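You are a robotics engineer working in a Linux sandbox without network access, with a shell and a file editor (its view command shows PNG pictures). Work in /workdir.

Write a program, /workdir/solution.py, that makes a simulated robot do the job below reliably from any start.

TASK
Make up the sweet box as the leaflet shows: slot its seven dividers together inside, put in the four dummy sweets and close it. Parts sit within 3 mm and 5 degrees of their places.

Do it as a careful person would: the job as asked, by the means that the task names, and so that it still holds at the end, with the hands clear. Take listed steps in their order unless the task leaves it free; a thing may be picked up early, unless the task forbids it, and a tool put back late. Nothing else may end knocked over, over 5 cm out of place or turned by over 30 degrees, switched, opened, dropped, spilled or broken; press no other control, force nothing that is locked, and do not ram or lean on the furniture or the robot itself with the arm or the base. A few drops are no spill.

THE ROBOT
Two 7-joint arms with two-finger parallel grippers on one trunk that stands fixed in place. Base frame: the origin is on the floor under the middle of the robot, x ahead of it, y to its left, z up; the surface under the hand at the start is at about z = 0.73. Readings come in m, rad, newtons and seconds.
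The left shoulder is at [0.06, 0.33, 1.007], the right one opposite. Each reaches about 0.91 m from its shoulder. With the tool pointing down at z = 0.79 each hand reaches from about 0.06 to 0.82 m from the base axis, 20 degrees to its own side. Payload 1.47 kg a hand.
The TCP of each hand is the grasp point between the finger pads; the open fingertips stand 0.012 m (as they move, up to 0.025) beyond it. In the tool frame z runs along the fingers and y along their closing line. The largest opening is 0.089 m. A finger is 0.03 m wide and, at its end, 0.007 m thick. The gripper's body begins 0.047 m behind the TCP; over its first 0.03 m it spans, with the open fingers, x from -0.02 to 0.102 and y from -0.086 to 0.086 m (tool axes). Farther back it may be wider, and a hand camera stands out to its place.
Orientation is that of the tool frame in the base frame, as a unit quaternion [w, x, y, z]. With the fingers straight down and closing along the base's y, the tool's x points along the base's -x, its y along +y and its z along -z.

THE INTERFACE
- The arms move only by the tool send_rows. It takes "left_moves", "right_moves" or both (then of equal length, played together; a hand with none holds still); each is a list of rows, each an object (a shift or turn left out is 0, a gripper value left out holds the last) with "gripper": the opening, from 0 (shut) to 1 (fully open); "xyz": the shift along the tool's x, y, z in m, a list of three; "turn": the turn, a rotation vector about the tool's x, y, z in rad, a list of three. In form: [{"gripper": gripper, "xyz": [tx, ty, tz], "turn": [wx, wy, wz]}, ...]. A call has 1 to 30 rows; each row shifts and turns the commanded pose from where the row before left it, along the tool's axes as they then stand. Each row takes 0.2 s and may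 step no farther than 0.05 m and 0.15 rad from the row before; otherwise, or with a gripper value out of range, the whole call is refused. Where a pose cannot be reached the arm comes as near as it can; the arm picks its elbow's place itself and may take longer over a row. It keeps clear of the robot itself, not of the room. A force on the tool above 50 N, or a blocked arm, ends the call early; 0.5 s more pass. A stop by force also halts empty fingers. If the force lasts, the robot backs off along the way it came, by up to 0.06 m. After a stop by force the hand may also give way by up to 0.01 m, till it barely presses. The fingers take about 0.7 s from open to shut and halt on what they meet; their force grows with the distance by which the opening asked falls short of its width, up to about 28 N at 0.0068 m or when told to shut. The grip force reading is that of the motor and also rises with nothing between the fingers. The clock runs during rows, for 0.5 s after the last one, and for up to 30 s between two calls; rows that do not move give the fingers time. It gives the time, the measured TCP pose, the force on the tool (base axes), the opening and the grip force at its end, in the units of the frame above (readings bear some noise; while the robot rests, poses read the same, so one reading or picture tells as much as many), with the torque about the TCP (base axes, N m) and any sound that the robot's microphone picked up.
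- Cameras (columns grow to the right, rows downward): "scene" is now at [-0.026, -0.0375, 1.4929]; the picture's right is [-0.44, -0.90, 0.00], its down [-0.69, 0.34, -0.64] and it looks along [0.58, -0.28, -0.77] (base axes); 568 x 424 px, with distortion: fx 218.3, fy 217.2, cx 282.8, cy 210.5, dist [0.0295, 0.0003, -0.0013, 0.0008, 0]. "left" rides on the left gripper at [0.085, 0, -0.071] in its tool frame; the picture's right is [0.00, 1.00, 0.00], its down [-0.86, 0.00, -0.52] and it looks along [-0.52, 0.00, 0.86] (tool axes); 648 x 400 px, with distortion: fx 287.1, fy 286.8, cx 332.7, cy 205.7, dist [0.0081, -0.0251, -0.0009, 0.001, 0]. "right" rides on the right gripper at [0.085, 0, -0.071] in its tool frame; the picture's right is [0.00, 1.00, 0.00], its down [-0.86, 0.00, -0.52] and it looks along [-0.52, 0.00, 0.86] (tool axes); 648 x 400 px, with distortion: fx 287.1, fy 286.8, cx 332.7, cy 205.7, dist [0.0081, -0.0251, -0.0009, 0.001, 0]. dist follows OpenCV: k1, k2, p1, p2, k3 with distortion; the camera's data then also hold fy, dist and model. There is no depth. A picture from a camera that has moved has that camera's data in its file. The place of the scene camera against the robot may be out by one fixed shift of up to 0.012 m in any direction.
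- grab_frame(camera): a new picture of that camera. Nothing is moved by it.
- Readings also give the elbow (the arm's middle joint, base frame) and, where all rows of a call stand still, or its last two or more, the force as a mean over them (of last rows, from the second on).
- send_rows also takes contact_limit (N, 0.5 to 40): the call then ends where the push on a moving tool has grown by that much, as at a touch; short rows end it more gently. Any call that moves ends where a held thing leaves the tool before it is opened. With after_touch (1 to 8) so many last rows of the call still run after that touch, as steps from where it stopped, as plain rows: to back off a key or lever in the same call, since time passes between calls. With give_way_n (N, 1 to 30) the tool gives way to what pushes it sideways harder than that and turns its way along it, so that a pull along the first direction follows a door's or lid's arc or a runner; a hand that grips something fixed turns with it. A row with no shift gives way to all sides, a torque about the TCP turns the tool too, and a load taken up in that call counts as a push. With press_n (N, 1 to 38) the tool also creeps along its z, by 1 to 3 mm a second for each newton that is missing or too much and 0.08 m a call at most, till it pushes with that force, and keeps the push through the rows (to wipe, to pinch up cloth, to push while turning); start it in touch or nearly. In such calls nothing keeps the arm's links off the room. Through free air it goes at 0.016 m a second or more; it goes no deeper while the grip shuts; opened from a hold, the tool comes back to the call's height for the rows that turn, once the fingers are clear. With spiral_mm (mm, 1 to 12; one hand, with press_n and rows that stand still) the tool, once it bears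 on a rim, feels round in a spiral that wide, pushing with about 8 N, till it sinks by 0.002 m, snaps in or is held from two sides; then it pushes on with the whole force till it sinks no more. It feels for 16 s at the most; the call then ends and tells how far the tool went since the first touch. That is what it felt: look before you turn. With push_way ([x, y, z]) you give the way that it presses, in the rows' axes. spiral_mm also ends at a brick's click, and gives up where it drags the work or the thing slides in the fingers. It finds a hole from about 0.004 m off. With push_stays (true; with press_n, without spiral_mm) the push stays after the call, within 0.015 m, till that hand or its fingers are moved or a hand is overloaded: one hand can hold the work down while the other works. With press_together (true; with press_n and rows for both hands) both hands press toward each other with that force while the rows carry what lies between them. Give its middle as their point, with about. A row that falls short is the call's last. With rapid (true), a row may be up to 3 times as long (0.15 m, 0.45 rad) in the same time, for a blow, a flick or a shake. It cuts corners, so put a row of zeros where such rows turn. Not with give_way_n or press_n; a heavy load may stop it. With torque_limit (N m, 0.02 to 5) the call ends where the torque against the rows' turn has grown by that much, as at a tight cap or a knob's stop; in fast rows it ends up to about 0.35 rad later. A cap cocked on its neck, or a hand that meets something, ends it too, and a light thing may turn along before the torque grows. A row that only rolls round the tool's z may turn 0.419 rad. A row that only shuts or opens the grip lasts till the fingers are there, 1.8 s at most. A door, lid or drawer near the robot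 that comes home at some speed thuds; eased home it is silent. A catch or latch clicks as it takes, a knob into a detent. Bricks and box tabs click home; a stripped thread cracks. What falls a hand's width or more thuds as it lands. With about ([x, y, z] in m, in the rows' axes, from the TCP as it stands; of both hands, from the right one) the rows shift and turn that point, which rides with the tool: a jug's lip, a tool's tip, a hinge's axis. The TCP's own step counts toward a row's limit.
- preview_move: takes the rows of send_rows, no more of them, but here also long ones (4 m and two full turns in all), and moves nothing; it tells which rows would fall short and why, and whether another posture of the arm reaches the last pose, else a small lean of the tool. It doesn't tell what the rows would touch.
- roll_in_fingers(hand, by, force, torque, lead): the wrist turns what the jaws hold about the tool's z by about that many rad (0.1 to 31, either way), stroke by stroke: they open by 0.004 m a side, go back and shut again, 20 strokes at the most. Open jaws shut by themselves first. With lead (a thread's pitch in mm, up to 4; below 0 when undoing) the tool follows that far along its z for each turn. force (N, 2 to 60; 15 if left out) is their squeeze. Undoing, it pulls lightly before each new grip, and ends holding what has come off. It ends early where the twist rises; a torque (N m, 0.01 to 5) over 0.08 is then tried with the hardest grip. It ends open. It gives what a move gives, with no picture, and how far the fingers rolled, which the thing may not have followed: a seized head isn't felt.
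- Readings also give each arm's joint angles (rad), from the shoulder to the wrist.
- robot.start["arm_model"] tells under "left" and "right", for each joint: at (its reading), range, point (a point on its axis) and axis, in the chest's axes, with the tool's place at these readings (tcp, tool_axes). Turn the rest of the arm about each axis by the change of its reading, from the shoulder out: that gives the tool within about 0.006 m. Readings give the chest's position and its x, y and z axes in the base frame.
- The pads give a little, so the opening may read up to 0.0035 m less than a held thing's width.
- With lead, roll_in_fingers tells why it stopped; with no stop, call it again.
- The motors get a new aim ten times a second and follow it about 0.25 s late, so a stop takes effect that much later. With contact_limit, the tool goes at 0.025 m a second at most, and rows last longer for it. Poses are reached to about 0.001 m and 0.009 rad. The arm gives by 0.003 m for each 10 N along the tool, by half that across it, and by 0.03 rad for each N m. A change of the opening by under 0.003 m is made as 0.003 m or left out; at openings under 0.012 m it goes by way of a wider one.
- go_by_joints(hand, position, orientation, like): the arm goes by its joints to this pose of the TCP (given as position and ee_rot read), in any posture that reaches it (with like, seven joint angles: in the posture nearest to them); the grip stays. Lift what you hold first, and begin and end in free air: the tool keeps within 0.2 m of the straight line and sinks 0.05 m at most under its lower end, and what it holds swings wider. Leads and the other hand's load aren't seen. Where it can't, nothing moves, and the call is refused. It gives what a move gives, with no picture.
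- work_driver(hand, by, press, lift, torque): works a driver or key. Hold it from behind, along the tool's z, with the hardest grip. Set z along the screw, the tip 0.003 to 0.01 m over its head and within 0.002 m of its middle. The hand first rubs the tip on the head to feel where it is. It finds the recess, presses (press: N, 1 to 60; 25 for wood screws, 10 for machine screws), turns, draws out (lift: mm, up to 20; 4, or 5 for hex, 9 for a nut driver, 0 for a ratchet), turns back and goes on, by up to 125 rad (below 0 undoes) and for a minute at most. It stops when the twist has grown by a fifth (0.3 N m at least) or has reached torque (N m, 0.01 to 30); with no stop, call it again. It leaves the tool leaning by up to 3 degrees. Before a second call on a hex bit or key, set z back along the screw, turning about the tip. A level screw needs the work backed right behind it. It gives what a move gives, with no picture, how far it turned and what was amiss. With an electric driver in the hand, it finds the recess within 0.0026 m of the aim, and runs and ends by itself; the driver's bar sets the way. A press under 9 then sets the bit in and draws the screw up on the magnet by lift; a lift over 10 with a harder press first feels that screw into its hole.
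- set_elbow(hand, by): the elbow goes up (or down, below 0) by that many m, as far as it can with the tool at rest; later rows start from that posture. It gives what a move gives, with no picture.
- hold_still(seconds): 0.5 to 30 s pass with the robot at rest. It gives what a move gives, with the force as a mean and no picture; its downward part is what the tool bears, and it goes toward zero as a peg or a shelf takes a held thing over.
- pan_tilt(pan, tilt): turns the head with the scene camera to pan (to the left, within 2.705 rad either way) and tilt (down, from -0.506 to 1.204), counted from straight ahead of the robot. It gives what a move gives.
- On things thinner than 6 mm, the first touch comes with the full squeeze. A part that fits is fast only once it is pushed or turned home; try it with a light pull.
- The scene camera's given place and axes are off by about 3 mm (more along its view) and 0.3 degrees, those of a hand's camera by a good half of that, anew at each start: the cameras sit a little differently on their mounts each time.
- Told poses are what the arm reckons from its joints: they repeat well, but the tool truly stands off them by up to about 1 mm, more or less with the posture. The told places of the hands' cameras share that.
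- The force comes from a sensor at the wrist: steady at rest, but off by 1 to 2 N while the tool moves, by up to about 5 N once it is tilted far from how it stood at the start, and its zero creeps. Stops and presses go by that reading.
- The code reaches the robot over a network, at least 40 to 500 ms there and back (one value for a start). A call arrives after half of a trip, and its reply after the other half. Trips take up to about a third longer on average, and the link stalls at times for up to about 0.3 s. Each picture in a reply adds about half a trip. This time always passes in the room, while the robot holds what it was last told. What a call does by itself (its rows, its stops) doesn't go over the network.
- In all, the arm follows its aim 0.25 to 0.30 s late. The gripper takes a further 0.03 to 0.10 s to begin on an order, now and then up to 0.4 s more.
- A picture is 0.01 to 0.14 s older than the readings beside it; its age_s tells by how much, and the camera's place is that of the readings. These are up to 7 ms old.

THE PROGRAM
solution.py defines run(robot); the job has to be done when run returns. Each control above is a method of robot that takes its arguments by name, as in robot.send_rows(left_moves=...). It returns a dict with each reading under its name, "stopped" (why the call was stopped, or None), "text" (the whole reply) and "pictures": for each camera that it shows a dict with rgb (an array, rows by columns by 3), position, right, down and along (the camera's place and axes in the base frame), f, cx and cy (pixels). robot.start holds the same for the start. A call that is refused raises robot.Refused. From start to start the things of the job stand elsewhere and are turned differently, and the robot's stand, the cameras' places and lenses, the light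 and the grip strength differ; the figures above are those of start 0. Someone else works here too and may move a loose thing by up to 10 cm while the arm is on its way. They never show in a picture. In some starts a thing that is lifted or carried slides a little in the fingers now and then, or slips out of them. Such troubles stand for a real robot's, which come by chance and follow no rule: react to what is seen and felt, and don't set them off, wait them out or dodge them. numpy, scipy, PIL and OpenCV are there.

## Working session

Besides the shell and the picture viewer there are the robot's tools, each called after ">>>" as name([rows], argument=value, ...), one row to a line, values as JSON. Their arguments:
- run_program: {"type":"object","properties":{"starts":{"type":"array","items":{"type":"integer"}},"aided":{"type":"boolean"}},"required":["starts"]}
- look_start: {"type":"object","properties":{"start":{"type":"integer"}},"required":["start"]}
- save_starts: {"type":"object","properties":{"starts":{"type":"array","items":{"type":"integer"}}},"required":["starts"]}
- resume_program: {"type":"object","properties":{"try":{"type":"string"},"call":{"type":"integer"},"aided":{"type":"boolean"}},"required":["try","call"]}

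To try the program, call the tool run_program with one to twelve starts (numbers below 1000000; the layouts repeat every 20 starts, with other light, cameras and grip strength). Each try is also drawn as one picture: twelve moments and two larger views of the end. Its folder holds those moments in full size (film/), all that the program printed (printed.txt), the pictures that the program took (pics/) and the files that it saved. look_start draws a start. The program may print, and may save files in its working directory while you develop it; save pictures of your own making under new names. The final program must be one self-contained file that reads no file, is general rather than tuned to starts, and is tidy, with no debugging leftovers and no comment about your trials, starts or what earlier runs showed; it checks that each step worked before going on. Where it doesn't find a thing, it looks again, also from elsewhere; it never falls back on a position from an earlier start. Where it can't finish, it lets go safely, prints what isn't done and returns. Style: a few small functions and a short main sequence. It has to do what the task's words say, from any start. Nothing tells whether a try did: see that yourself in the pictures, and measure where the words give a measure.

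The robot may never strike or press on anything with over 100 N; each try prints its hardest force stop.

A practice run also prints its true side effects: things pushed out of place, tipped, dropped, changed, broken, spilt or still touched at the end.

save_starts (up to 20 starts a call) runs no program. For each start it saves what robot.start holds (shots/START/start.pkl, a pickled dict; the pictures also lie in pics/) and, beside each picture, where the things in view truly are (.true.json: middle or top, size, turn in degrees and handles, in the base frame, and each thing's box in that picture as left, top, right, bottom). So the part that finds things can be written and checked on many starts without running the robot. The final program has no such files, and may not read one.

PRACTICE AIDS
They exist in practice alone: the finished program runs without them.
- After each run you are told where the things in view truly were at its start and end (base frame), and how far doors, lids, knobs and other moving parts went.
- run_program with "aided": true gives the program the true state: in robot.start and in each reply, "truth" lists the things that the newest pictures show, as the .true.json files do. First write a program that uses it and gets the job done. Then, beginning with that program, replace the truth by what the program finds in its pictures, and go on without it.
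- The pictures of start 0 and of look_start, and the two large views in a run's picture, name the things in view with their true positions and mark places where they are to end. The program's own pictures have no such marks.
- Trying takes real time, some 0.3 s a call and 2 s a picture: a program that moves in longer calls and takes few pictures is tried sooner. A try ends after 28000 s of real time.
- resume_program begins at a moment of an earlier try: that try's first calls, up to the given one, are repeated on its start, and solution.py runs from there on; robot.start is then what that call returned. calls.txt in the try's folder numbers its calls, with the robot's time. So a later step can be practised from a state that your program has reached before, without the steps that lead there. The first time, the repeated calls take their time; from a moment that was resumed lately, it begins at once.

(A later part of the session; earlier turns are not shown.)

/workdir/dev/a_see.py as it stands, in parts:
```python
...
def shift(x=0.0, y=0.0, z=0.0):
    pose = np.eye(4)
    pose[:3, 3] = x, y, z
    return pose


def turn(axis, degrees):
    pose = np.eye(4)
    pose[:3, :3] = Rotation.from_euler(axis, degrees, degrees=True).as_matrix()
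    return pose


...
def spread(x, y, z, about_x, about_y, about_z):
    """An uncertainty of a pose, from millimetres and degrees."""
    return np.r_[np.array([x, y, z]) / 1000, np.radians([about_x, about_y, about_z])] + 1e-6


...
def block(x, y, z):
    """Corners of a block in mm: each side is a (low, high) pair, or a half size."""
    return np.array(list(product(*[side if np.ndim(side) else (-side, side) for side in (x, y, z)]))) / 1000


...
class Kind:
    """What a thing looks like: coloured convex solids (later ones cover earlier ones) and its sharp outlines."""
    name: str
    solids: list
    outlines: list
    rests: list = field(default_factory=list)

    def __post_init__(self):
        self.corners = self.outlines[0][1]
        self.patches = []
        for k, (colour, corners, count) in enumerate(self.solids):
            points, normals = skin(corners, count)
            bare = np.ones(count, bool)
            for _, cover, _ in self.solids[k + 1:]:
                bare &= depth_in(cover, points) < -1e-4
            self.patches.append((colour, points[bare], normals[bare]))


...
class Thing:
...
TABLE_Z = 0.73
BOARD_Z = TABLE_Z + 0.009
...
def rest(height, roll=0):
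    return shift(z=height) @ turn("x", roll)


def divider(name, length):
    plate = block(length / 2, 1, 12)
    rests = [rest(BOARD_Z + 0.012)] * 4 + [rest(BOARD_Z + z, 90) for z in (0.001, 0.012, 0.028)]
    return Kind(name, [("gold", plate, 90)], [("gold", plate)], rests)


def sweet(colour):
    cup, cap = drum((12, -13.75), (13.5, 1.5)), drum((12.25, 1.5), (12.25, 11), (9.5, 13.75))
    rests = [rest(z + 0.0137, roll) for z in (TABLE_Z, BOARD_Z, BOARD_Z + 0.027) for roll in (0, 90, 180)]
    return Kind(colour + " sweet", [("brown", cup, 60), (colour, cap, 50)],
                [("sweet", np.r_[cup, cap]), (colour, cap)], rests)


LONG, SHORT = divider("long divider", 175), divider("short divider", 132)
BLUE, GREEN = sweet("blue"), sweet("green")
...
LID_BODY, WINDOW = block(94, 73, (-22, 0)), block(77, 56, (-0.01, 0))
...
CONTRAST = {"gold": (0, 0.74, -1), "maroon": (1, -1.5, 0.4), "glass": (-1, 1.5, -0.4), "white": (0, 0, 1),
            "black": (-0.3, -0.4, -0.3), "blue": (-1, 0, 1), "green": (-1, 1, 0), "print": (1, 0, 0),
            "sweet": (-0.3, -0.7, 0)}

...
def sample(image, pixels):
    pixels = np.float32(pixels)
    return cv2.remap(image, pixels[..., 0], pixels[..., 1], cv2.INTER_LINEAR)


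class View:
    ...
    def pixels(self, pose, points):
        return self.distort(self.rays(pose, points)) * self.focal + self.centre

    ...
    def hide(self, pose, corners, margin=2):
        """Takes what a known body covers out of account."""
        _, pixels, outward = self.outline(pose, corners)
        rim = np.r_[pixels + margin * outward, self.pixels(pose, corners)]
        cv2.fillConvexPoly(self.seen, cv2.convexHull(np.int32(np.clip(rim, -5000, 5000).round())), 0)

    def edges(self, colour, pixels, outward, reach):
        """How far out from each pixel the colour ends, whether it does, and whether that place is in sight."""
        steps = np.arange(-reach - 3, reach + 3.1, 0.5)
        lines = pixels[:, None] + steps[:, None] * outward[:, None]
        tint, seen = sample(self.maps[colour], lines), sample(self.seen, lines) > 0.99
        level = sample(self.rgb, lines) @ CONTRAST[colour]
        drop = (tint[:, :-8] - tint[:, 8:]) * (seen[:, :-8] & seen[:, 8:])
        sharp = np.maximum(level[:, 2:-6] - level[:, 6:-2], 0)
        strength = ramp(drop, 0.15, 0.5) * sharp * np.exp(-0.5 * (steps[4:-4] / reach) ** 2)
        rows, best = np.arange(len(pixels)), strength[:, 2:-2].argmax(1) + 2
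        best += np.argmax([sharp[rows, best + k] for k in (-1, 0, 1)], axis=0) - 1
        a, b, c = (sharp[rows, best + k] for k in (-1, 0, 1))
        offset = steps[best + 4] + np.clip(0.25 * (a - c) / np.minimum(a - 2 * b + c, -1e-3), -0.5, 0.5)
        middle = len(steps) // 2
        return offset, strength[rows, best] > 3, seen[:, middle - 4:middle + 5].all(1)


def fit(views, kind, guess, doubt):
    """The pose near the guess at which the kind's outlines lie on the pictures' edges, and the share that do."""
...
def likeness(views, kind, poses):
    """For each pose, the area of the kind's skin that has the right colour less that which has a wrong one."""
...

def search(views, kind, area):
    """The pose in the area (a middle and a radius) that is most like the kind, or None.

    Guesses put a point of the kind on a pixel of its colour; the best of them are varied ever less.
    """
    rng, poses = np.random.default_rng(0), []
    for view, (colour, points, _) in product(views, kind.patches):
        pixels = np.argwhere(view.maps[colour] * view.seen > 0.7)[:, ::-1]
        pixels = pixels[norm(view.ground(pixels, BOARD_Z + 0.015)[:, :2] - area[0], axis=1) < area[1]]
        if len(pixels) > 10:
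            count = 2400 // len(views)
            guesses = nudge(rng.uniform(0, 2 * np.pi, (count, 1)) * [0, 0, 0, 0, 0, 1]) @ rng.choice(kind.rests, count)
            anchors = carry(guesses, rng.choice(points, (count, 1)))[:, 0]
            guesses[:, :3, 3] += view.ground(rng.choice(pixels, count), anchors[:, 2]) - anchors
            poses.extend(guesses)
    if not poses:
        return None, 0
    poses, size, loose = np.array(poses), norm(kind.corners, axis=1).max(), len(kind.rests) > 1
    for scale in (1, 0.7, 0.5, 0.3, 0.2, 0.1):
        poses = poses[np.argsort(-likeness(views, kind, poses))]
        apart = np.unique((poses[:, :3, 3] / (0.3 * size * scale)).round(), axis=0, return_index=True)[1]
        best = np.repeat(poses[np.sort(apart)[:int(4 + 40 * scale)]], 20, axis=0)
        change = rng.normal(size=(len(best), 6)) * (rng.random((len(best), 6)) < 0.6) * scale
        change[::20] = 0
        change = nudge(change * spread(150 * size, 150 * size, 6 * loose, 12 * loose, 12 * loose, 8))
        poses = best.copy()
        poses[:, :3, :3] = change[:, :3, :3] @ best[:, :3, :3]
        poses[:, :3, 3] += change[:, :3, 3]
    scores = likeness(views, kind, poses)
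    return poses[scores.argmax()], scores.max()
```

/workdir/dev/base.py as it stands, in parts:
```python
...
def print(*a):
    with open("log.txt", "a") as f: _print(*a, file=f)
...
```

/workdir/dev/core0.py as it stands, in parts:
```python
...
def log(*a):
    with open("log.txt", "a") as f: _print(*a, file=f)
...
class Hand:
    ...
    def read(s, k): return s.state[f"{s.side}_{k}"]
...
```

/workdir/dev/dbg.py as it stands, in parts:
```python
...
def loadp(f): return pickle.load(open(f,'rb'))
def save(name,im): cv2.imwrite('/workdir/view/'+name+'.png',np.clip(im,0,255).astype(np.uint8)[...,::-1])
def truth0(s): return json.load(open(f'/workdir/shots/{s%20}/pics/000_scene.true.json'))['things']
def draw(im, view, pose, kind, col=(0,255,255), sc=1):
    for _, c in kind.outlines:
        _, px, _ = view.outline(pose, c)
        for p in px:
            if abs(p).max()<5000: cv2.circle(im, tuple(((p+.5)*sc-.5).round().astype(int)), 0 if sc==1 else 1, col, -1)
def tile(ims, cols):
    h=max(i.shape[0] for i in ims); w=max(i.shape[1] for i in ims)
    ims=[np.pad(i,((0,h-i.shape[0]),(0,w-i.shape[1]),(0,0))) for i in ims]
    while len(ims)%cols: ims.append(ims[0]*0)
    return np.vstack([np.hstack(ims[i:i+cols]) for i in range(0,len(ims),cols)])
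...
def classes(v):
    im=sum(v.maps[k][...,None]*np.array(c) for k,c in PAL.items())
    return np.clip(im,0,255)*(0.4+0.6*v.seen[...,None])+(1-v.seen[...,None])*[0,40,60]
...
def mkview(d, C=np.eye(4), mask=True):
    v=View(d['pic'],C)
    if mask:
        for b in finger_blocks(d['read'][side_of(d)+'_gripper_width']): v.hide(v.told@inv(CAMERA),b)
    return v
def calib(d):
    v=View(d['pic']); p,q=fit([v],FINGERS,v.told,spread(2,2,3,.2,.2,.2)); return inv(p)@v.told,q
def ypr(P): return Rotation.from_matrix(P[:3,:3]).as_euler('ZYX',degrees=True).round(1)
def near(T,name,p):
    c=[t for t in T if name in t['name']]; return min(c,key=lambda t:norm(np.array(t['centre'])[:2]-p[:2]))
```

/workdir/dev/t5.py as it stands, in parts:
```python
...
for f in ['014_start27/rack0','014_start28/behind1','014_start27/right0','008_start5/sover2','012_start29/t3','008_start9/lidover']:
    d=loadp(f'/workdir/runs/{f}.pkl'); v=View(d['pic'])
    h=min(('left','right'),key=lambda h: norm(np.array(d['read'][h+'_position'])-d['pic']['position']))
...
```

```bash
cd /workdir/dev; python3 - <<'E'
s=open('a_see.py').read()
s=s.replace('''    rests = [rest(BOARD_Z + 0.012)] * 4 + [rest(BOARD_Z + z, 90) for z in (0.001, 0.012, 0.028)]
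    return Kind(name, [("gold", plate, 90)], [("gold", plate)], rests)''',
'''    rests = [rest(BOARD_Z + z, roll) for z in (0.012, 0.002, 0.028) for roll in (0, 45, 90, 90, 135)]
    return Kind(name, [("gold", plate, 90)], [("gold", plate)], rests, 12)''')
s=s.replace('''    rests = [rest(z + 0.0137, roll) for z in (TABLE_Z, BOARD_Z, BOARD_Z + 0.027) for roll in (0, 90, 180)]''',
'''    rests = [rest(BOARD_Z + z, roll) for z in (0.012, 0.005, 0.04) for roll in (0, 90, 180)]''')
s=s.replace('''[("sweet", np.r_[cup, cap]), (colour, cap)], rests)''','''[("sweet", np.r_[cup, cap]), (colour, cap)], rests, 1)''')
s=s.replace('''    rests: list = field(default_factory=list)
''','''    rests: list = field(default_factory=list)
    lean: float = 1
''')
s=s.replace('''            "sweet": (-0.3, -0.7, 0)}''','''            "sweet": ((-0.3, -0.7, 0), (-1, 0, 1), (-1, 1, 0), (1, -1, 0))}''')
s=s.replace('''        level = sample(self.rgb, lines) @ CONTRAST[colour]''','''        level = sample(self.rgb, lines) @ np.atleast_2d(CONTRAST[colour]).T''')
s=s.replace('''np.maximum(level[:, 2:-6] - level[:, 6:-2], 0)''','''np.maximum(level[:, 2:-6] - level[:, 6:-2], 0).max(2)''')
s=s.replace('def search(views, kind, area):','def search(views, kind, rests, area):').replace('rng.choice(kind.rests, count)','rng.choice(rests, count)')
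s=s.replace('    poses, size, loose = np.array(poses), norm(kind.corners, axis=1).max(), len(kind.rests) > 1','    poses, size, sway = np.array(poses), norm(kind.corners, axis=1).max(), len(rests) > 1')
s=s.replace('spread(150 * size, 150 * size, 6 * loose, 12 * loose, 12 * loose, 8)','spread(150 * size, 150 * size, 6 * sway, kind.lean * sway, kind.lean * sway, 8)')
s+='''

def survey(views, kinds, area):
    """The things of these kinds in the area: first those that stand as they should, then those that don't."""
    things, masks = [], [view.seen for view in views]
    for usual in (True, False):
        for view, mask in zip(views, masks):
            view.seen = mask.copy()
            for thing in things:
                view.hide(thing.pose, thing.kind.corners)
        for _ in range(8):
            pose, score, kind = max((search(views, kind, kind.rests[:1] if usual else kind.rests, area) + (kind,)
                                     for kind in kinds), key=lambda found: found[1])
            if score < 0.02 * sum(norm(normals, axis=1).sum() for _, _, normals in kind.patches):
                break
            lean = 1 if usual else kind.lean
            pose, share = fit(views, kind, pose, spread(3, 3, 3, lean, lean, lean + 2))
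            DEBUG(views, usual, kind, score, pose, share)
            if share > (0.75 if usual else 0.55):
                things.append(Thing(kind, pose))
            for view in views:
                view.hide(pose, kind.corners)
    return things
'''
open('a_see.py','w').write(s)
E
cat > t10.py <<'E'
from dbg import *
import a_see,sys
def DEBUG(views,usual,kind,score,P,q):
    t=near(T,kind.name.split()[-1],P[:3,3])
    print('  ',int(usual),kind.name,f'{score*1e4:.1f}',((P[:3,3]-t['centre'])*1e3).round(1),ypr(P),f'q{q:.2f}',t['name'],t['tilt'])
a_see.DEBUG=DEBUG
out=[]
for run in ('015_start28','015_start29','015_start39'):
  for name,kinds,o in (('rack',(LONG,SHORT),(.035,.235)),('behind',(BLUE,GREEN),(.15,0.02)),('farleft',(BLUE,GREEN),(.2,.22)),('right',(BLUE,GREEN),(.13,-.2))):
    D=[loadp(f'/workdir/runs/{run}/{name}{i}.pkl') for i in range(3)]; C,q=calib(D[0]); views=[mkview(d,C) for d in D]
    T=truth0(int(run.split('start')[1])); box=np.array(near(T,'sweet box',np.zeros(2))['centre'][:2])
    t0=time.time(); print(run,name,'calq %.2f'%q); ims=[v.rgb.copy() for v in views]
    for v in views:
        v.hide(shift(*box,.772)@turn('z',90),block(94,73,(-33,0)),4)
        t=near(T,'lid',box); v.hide(shift(*t['centre'][:2],.761)@turn('z',t['yaw']),LID_BODY,6)
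    th=survey(views,kinds,(box+o,0.17)); print('   %.1fs'%(time.time()-t0))
    for v,im in zip(views,ims):
        for t in th: draw(im,v,t.pose,t.kind)
    if run=='015_start29': out+=ims
save('m',cv2.resize(tile(out,3),None,fx=0.7,fy=0.7,interpolation=cv2.INTER_AREA))
E
python3 t10.py
```

```text
015_start28 rack calq 0.60
   1 long divider 22.8 [1.3 0.1 0.6] [89.7  0.5 -0.2] q0.93 long divider 0
   1 long divider 15.2 [ 1.6 -0.3  0.6] [90.1  0.1  1.1] q0.93 long divider 0
   1 short divider 12.7 [ 1.3 -0.2  1.6] [89.8  0.4  0.9] q0.91 short divider 0
   1 short divider 8.3 [ 1.4 -0.2  2. ] [89.8  0.4 -0.4] q0.88 short divider 0
   1 long divider 7.6 [1.3 0.2 4.2] [-90.   -0.5  -0.1] q0.93 long divider 0
   1 short divider 6.7 [ 0.5 -0.4  5.1] [-90.   -0.3  -0.7] q0.90 short divider 0
   1 short divider 5.8 [1.  0.  2.3] [90.1  0.  -2.3] q0.95 short divider 0
   2.1s
015_start28 behind calq 0.47
   1 blue sweet 4.0 [ 0.7  0.4 -0.4] [-72.9  -1.1  -0.2] q0.93 blue dummy sweet 0
   1 green sweet 2.8 [ 0.7  0.4 -0.9] [-167.8    0.     1.3] q0.74 green dummy sweet 0
   0 green sweet 2.8 [ 0.7  0.4 -0.9] [-153.    -0.1    1.8] q0.71 green dummy sweet 0
   2.1s
015_start28 farleft calq 0.58
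   0.9s
015_start28 right calq 0.60
   1 blue sweet 3.5 [ 0.9  0.4 -0.3] [103.1   0.4   0.3] q0.70 blue dummy sweet 0
   1 blue sweet 3.3 [ 0.9  0.2 -0.5] [36.8  0.5 -0.7] q0.84 blue dummy sweet 0
   1 green sweet 2.4 [ 1.   0.9 -0.9] [-136.5    1.    -0.3] q0.61 green dummy sweet 0
   0 blue sweet 3.5 [ 0.8  0.2 -0.2] [117.4   1.    1.4] q0.70 blue dummy sweet 0
   0 green sweet 2.5 [ 1.   0.9 -0.9] [-139.1    1.7   -0.4] q0.64 green dummy sweet 0
   3.3s
015_start29 rack calq 0.59
   1 long divider 19.4 [ 0.9 -1.  -2.2] [-90.7  -0.2  -0.2] q0.93 long divider 0
   1 long divider 13.8 [ 0.1 -0.7 -0.1] [-90.6  -0.4   0.9] q0.92 long divider 0
   1 short divider 12.2 [ 0.7 -1.  -0.7] [-90.4   0.3  -1.9] q0.91 short divider 0
   1 long divider 10.6 [0.  0.6 0.5] [-90.5   0.    1.4] q0.93 long divider 0
   1 short divider 9.1 [-0.3 -0.8  1.7] [89.6  0.1  0.4] q0.89 short divider 0
   1 short divider 8.6 [-0.6  0.8  0.1] [89.6  0.1  1.9] q0.91 short divider 0
   1 short divider 8.0 [-0.1 -0.   0.8] [89.6  0.1 -0.3] q0.88 short divider 0
   2.1s
015_start29 behind calq 0.60
   1 blue sweet 3.3 [-0.6 -0.5 -0.8] [-67.7  -1.4  -0.5] q0.81 blue dummy sweet 0
   1 blue sweet 3.3 [ 0.2 -0.5 -0.6] [-28.1  -0.3  -0.3] q0.78 blue dummy sweet 0
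   1 green sweet 2.5 [ 0.5 -0.5 -1.4] [-68.9  -0.9   0.7] q0.44 green dummy sweet 0
   1 green sweet 2.1 [-0.1 -0.8 -1.2] [174.8  -0.2   1.4] q0.60 green dummy sweet 0
   0 green sweet 2.5 [ 0.5 -0.5 -1.4] [130.8   1.3  -0.5] q0.44 green dummy sweet 0
   0 green sweet 2.1 [-0.2 -1.2 -1.5] [-40.3  -1.8  -3.3] q0.59 green dummy sweet 0
   3.3s
015_start29 farleft calq 0.59
   1 green sweet 1.9 [-1.5 -0.4 -2.9] [75.8  1.  -0. ] q0.54 green dummy sweet 0
   0 green sweet 2.0 [-1.5 -0.4 -3. ] [76.2  1.4 -0.2] q0.55 green dummy sweet 0
   1.6s
015_start29 right calq 0.60
   1 blue sweet 3.2 [-0.1 -0.4 -0. ] [163.7   0.6   0.6] q0.73 blue dummy sweet 0
   1 green sweet 2.7 [-0.1 -0.6 -0.1] [-141.2    0.1    0.5] q0.48 green dummy sweet 0
   0 blue sweet 3.2 [-0.2 -0.3  0.1] [136.1   0.2   0.5] q0.72 blue dummy sweet 0
   0 green sweet 2.6 [-0.  -0.4 -0.4] [124.    0.2  -0.8] q0.47 green dummy sweet 0
   2.4s
015_start39 rack calq 0.56
   1 long divider 21.4 [-0.6  0.  -0.1] [-90.1  -0.4  -0.1] q0.93 long divider 0
   1 long divider 14.5 [-0.6 -0.1  0.8] [89.7  0.8 -0.4] q0.87 long divider 0
   1 short divider 13.4 [-0.1 -0.2  0.5] [-89.9   0.1  -1.2] q0.93 short divider 0
   1 short divider 9.2 [-1.5 -0.5  4.2] [-90.   -0.4  -0.7] q0.95 short divider 0
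   1 long divider 9.3 [-0.7 -0.   3. ] [90.   0.2 -1.6] q0.90 long divider 0
   1 short divider 7.9 [-1.3 -0.   2.1] [89.9 -0.1  1.4] q0.94 short divider 0
   1 short divider 8.0 [-0.8 -0.4  3.8] [90.1  0.2 -0.6] q0.95 short divider 0
   1.9s
015_start39 behind calq 0.59
   1 blue sweet 3.3 [ 1.1 -1.  -1.9] [-111.5   -0.2    0. ] q0.77 blue dummy sweet 0
   1 blue sweet 3.3 [ 0.8 -1.1 -1.8] [64.8  0.1  0.2] q0.74 blue dummy sweet 0
   1 green sweet 3.2 [ 0.8 -2.3 -1.8] [-127.2   -0.4    1.1] q0.86 green dummy sweet 0
   0 blue sweet 3.4 [ 0.8 -1.2 -1.9] [68.7  1.1 -0.4] q0.75 blue dummy sweet 0
   2.4s
015_start39 farleft calq 0.58
   1 blue sweet 1.5 [-0.6 -0.9 -0.6] [-143.5    0.1    0.3] q0.90 blue dummy sweet 0
   1.3s
015_start39 right calq 0.61
   1 green sweet 3.1 [ 0.3 -1.1 -1.7] [157.3   0.3   1.3] q0.59 green dummy sweet 0
   0 green sweet 3.1 [ 0.3 -1.1 -1.7] [-95.5  -1.1   0.2] q0.59 green dummy sweet 0
   1.6s
```

View /workdir/view/m.png

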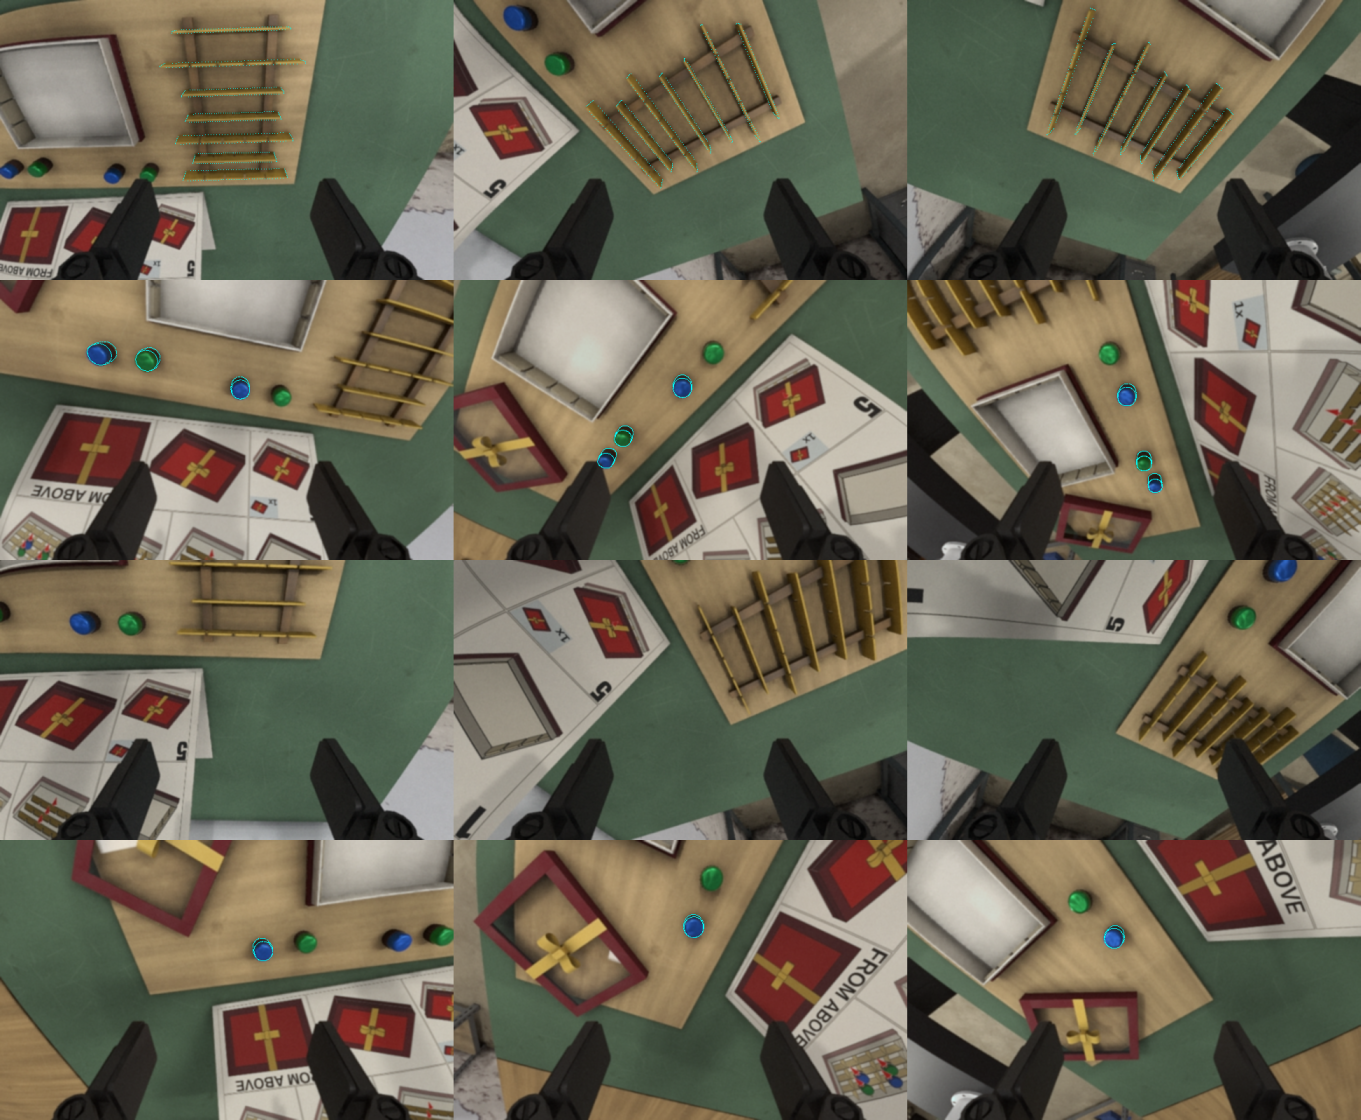

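```bash
cd /workdir/dev; cat > t11.py <<'E'
from dbg import *
out=[]
for f,p,roll in (('015_start29/behind1',(0.65,0.035,.7527),0),('015_start29/right2',(0.634,-0.151,.7527),0),('015_start28/farleft0',(0.597,0.107,.7437),180),('015_start28/farleft2',(0.597,0.107,.7437),180),('015_start39/farleft1',(0.603,0.26,.7437),180),('015_start39/farleft0',(0.603,0.26,.7437),180)):
    d=loadp(f'/workdir/runs/{f}.pkl'); v=mkview(d,calib(d)[0]); P=shift(*p)@turn('x',roll)
    c=v.pixels(P,np.zeros((1,3)))[0].round().astype(int); sl=np.s_[max(c[1]-25,0):c[1]+25,c[0]-25:c[0]+25]
    ims=[cv2.resize(i,None,fx=5,fy=5,interpolation=cv2.INTER_NEAREST) for i in (v.rgb*1.3,classes(v).astype(np.float32),np.repeat(v.maps['sweet'][...,None],3,2)*255)]
    draw(ims[0],v,P,GREEN,sc=5)
    out+=[i[max(c[1]-25,0)*5:(c[1]+25)*5,(c[0]-25)*5:(c[0]+25)*5] for i in ims]
    l=np.log(v.rgb[c[1],c[0]]+6); print(v.rgb[c[1],c[0]],l[0]-l[1],l[2]-l[1],likeness([v],GREEN,P[None])*1e4)
save('m',tile(out,6))
E
python3 t11.py
```

```text
[ 35.7485 118.5696  57.8181] -1.0932021 -0.66882753 [2.6117]
[ 47.6525 154.3671  78.342 ] -1.0949378 -0.6425853 [1.943]
[69.042  50.6964 44.3069] 0.2803383 -0.11956835 [-1.5869]
[61.9365 45.6426 40.0932] 0.2742257 -0.113682985 [-1.7642]
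[69.4963 52.3147 45.0976] 0.25822926 -0.1321156 [-1.3615]
[71.1335 52.724  44.558 ] 0.27268887 -0.14972806 [-1.5352]
```

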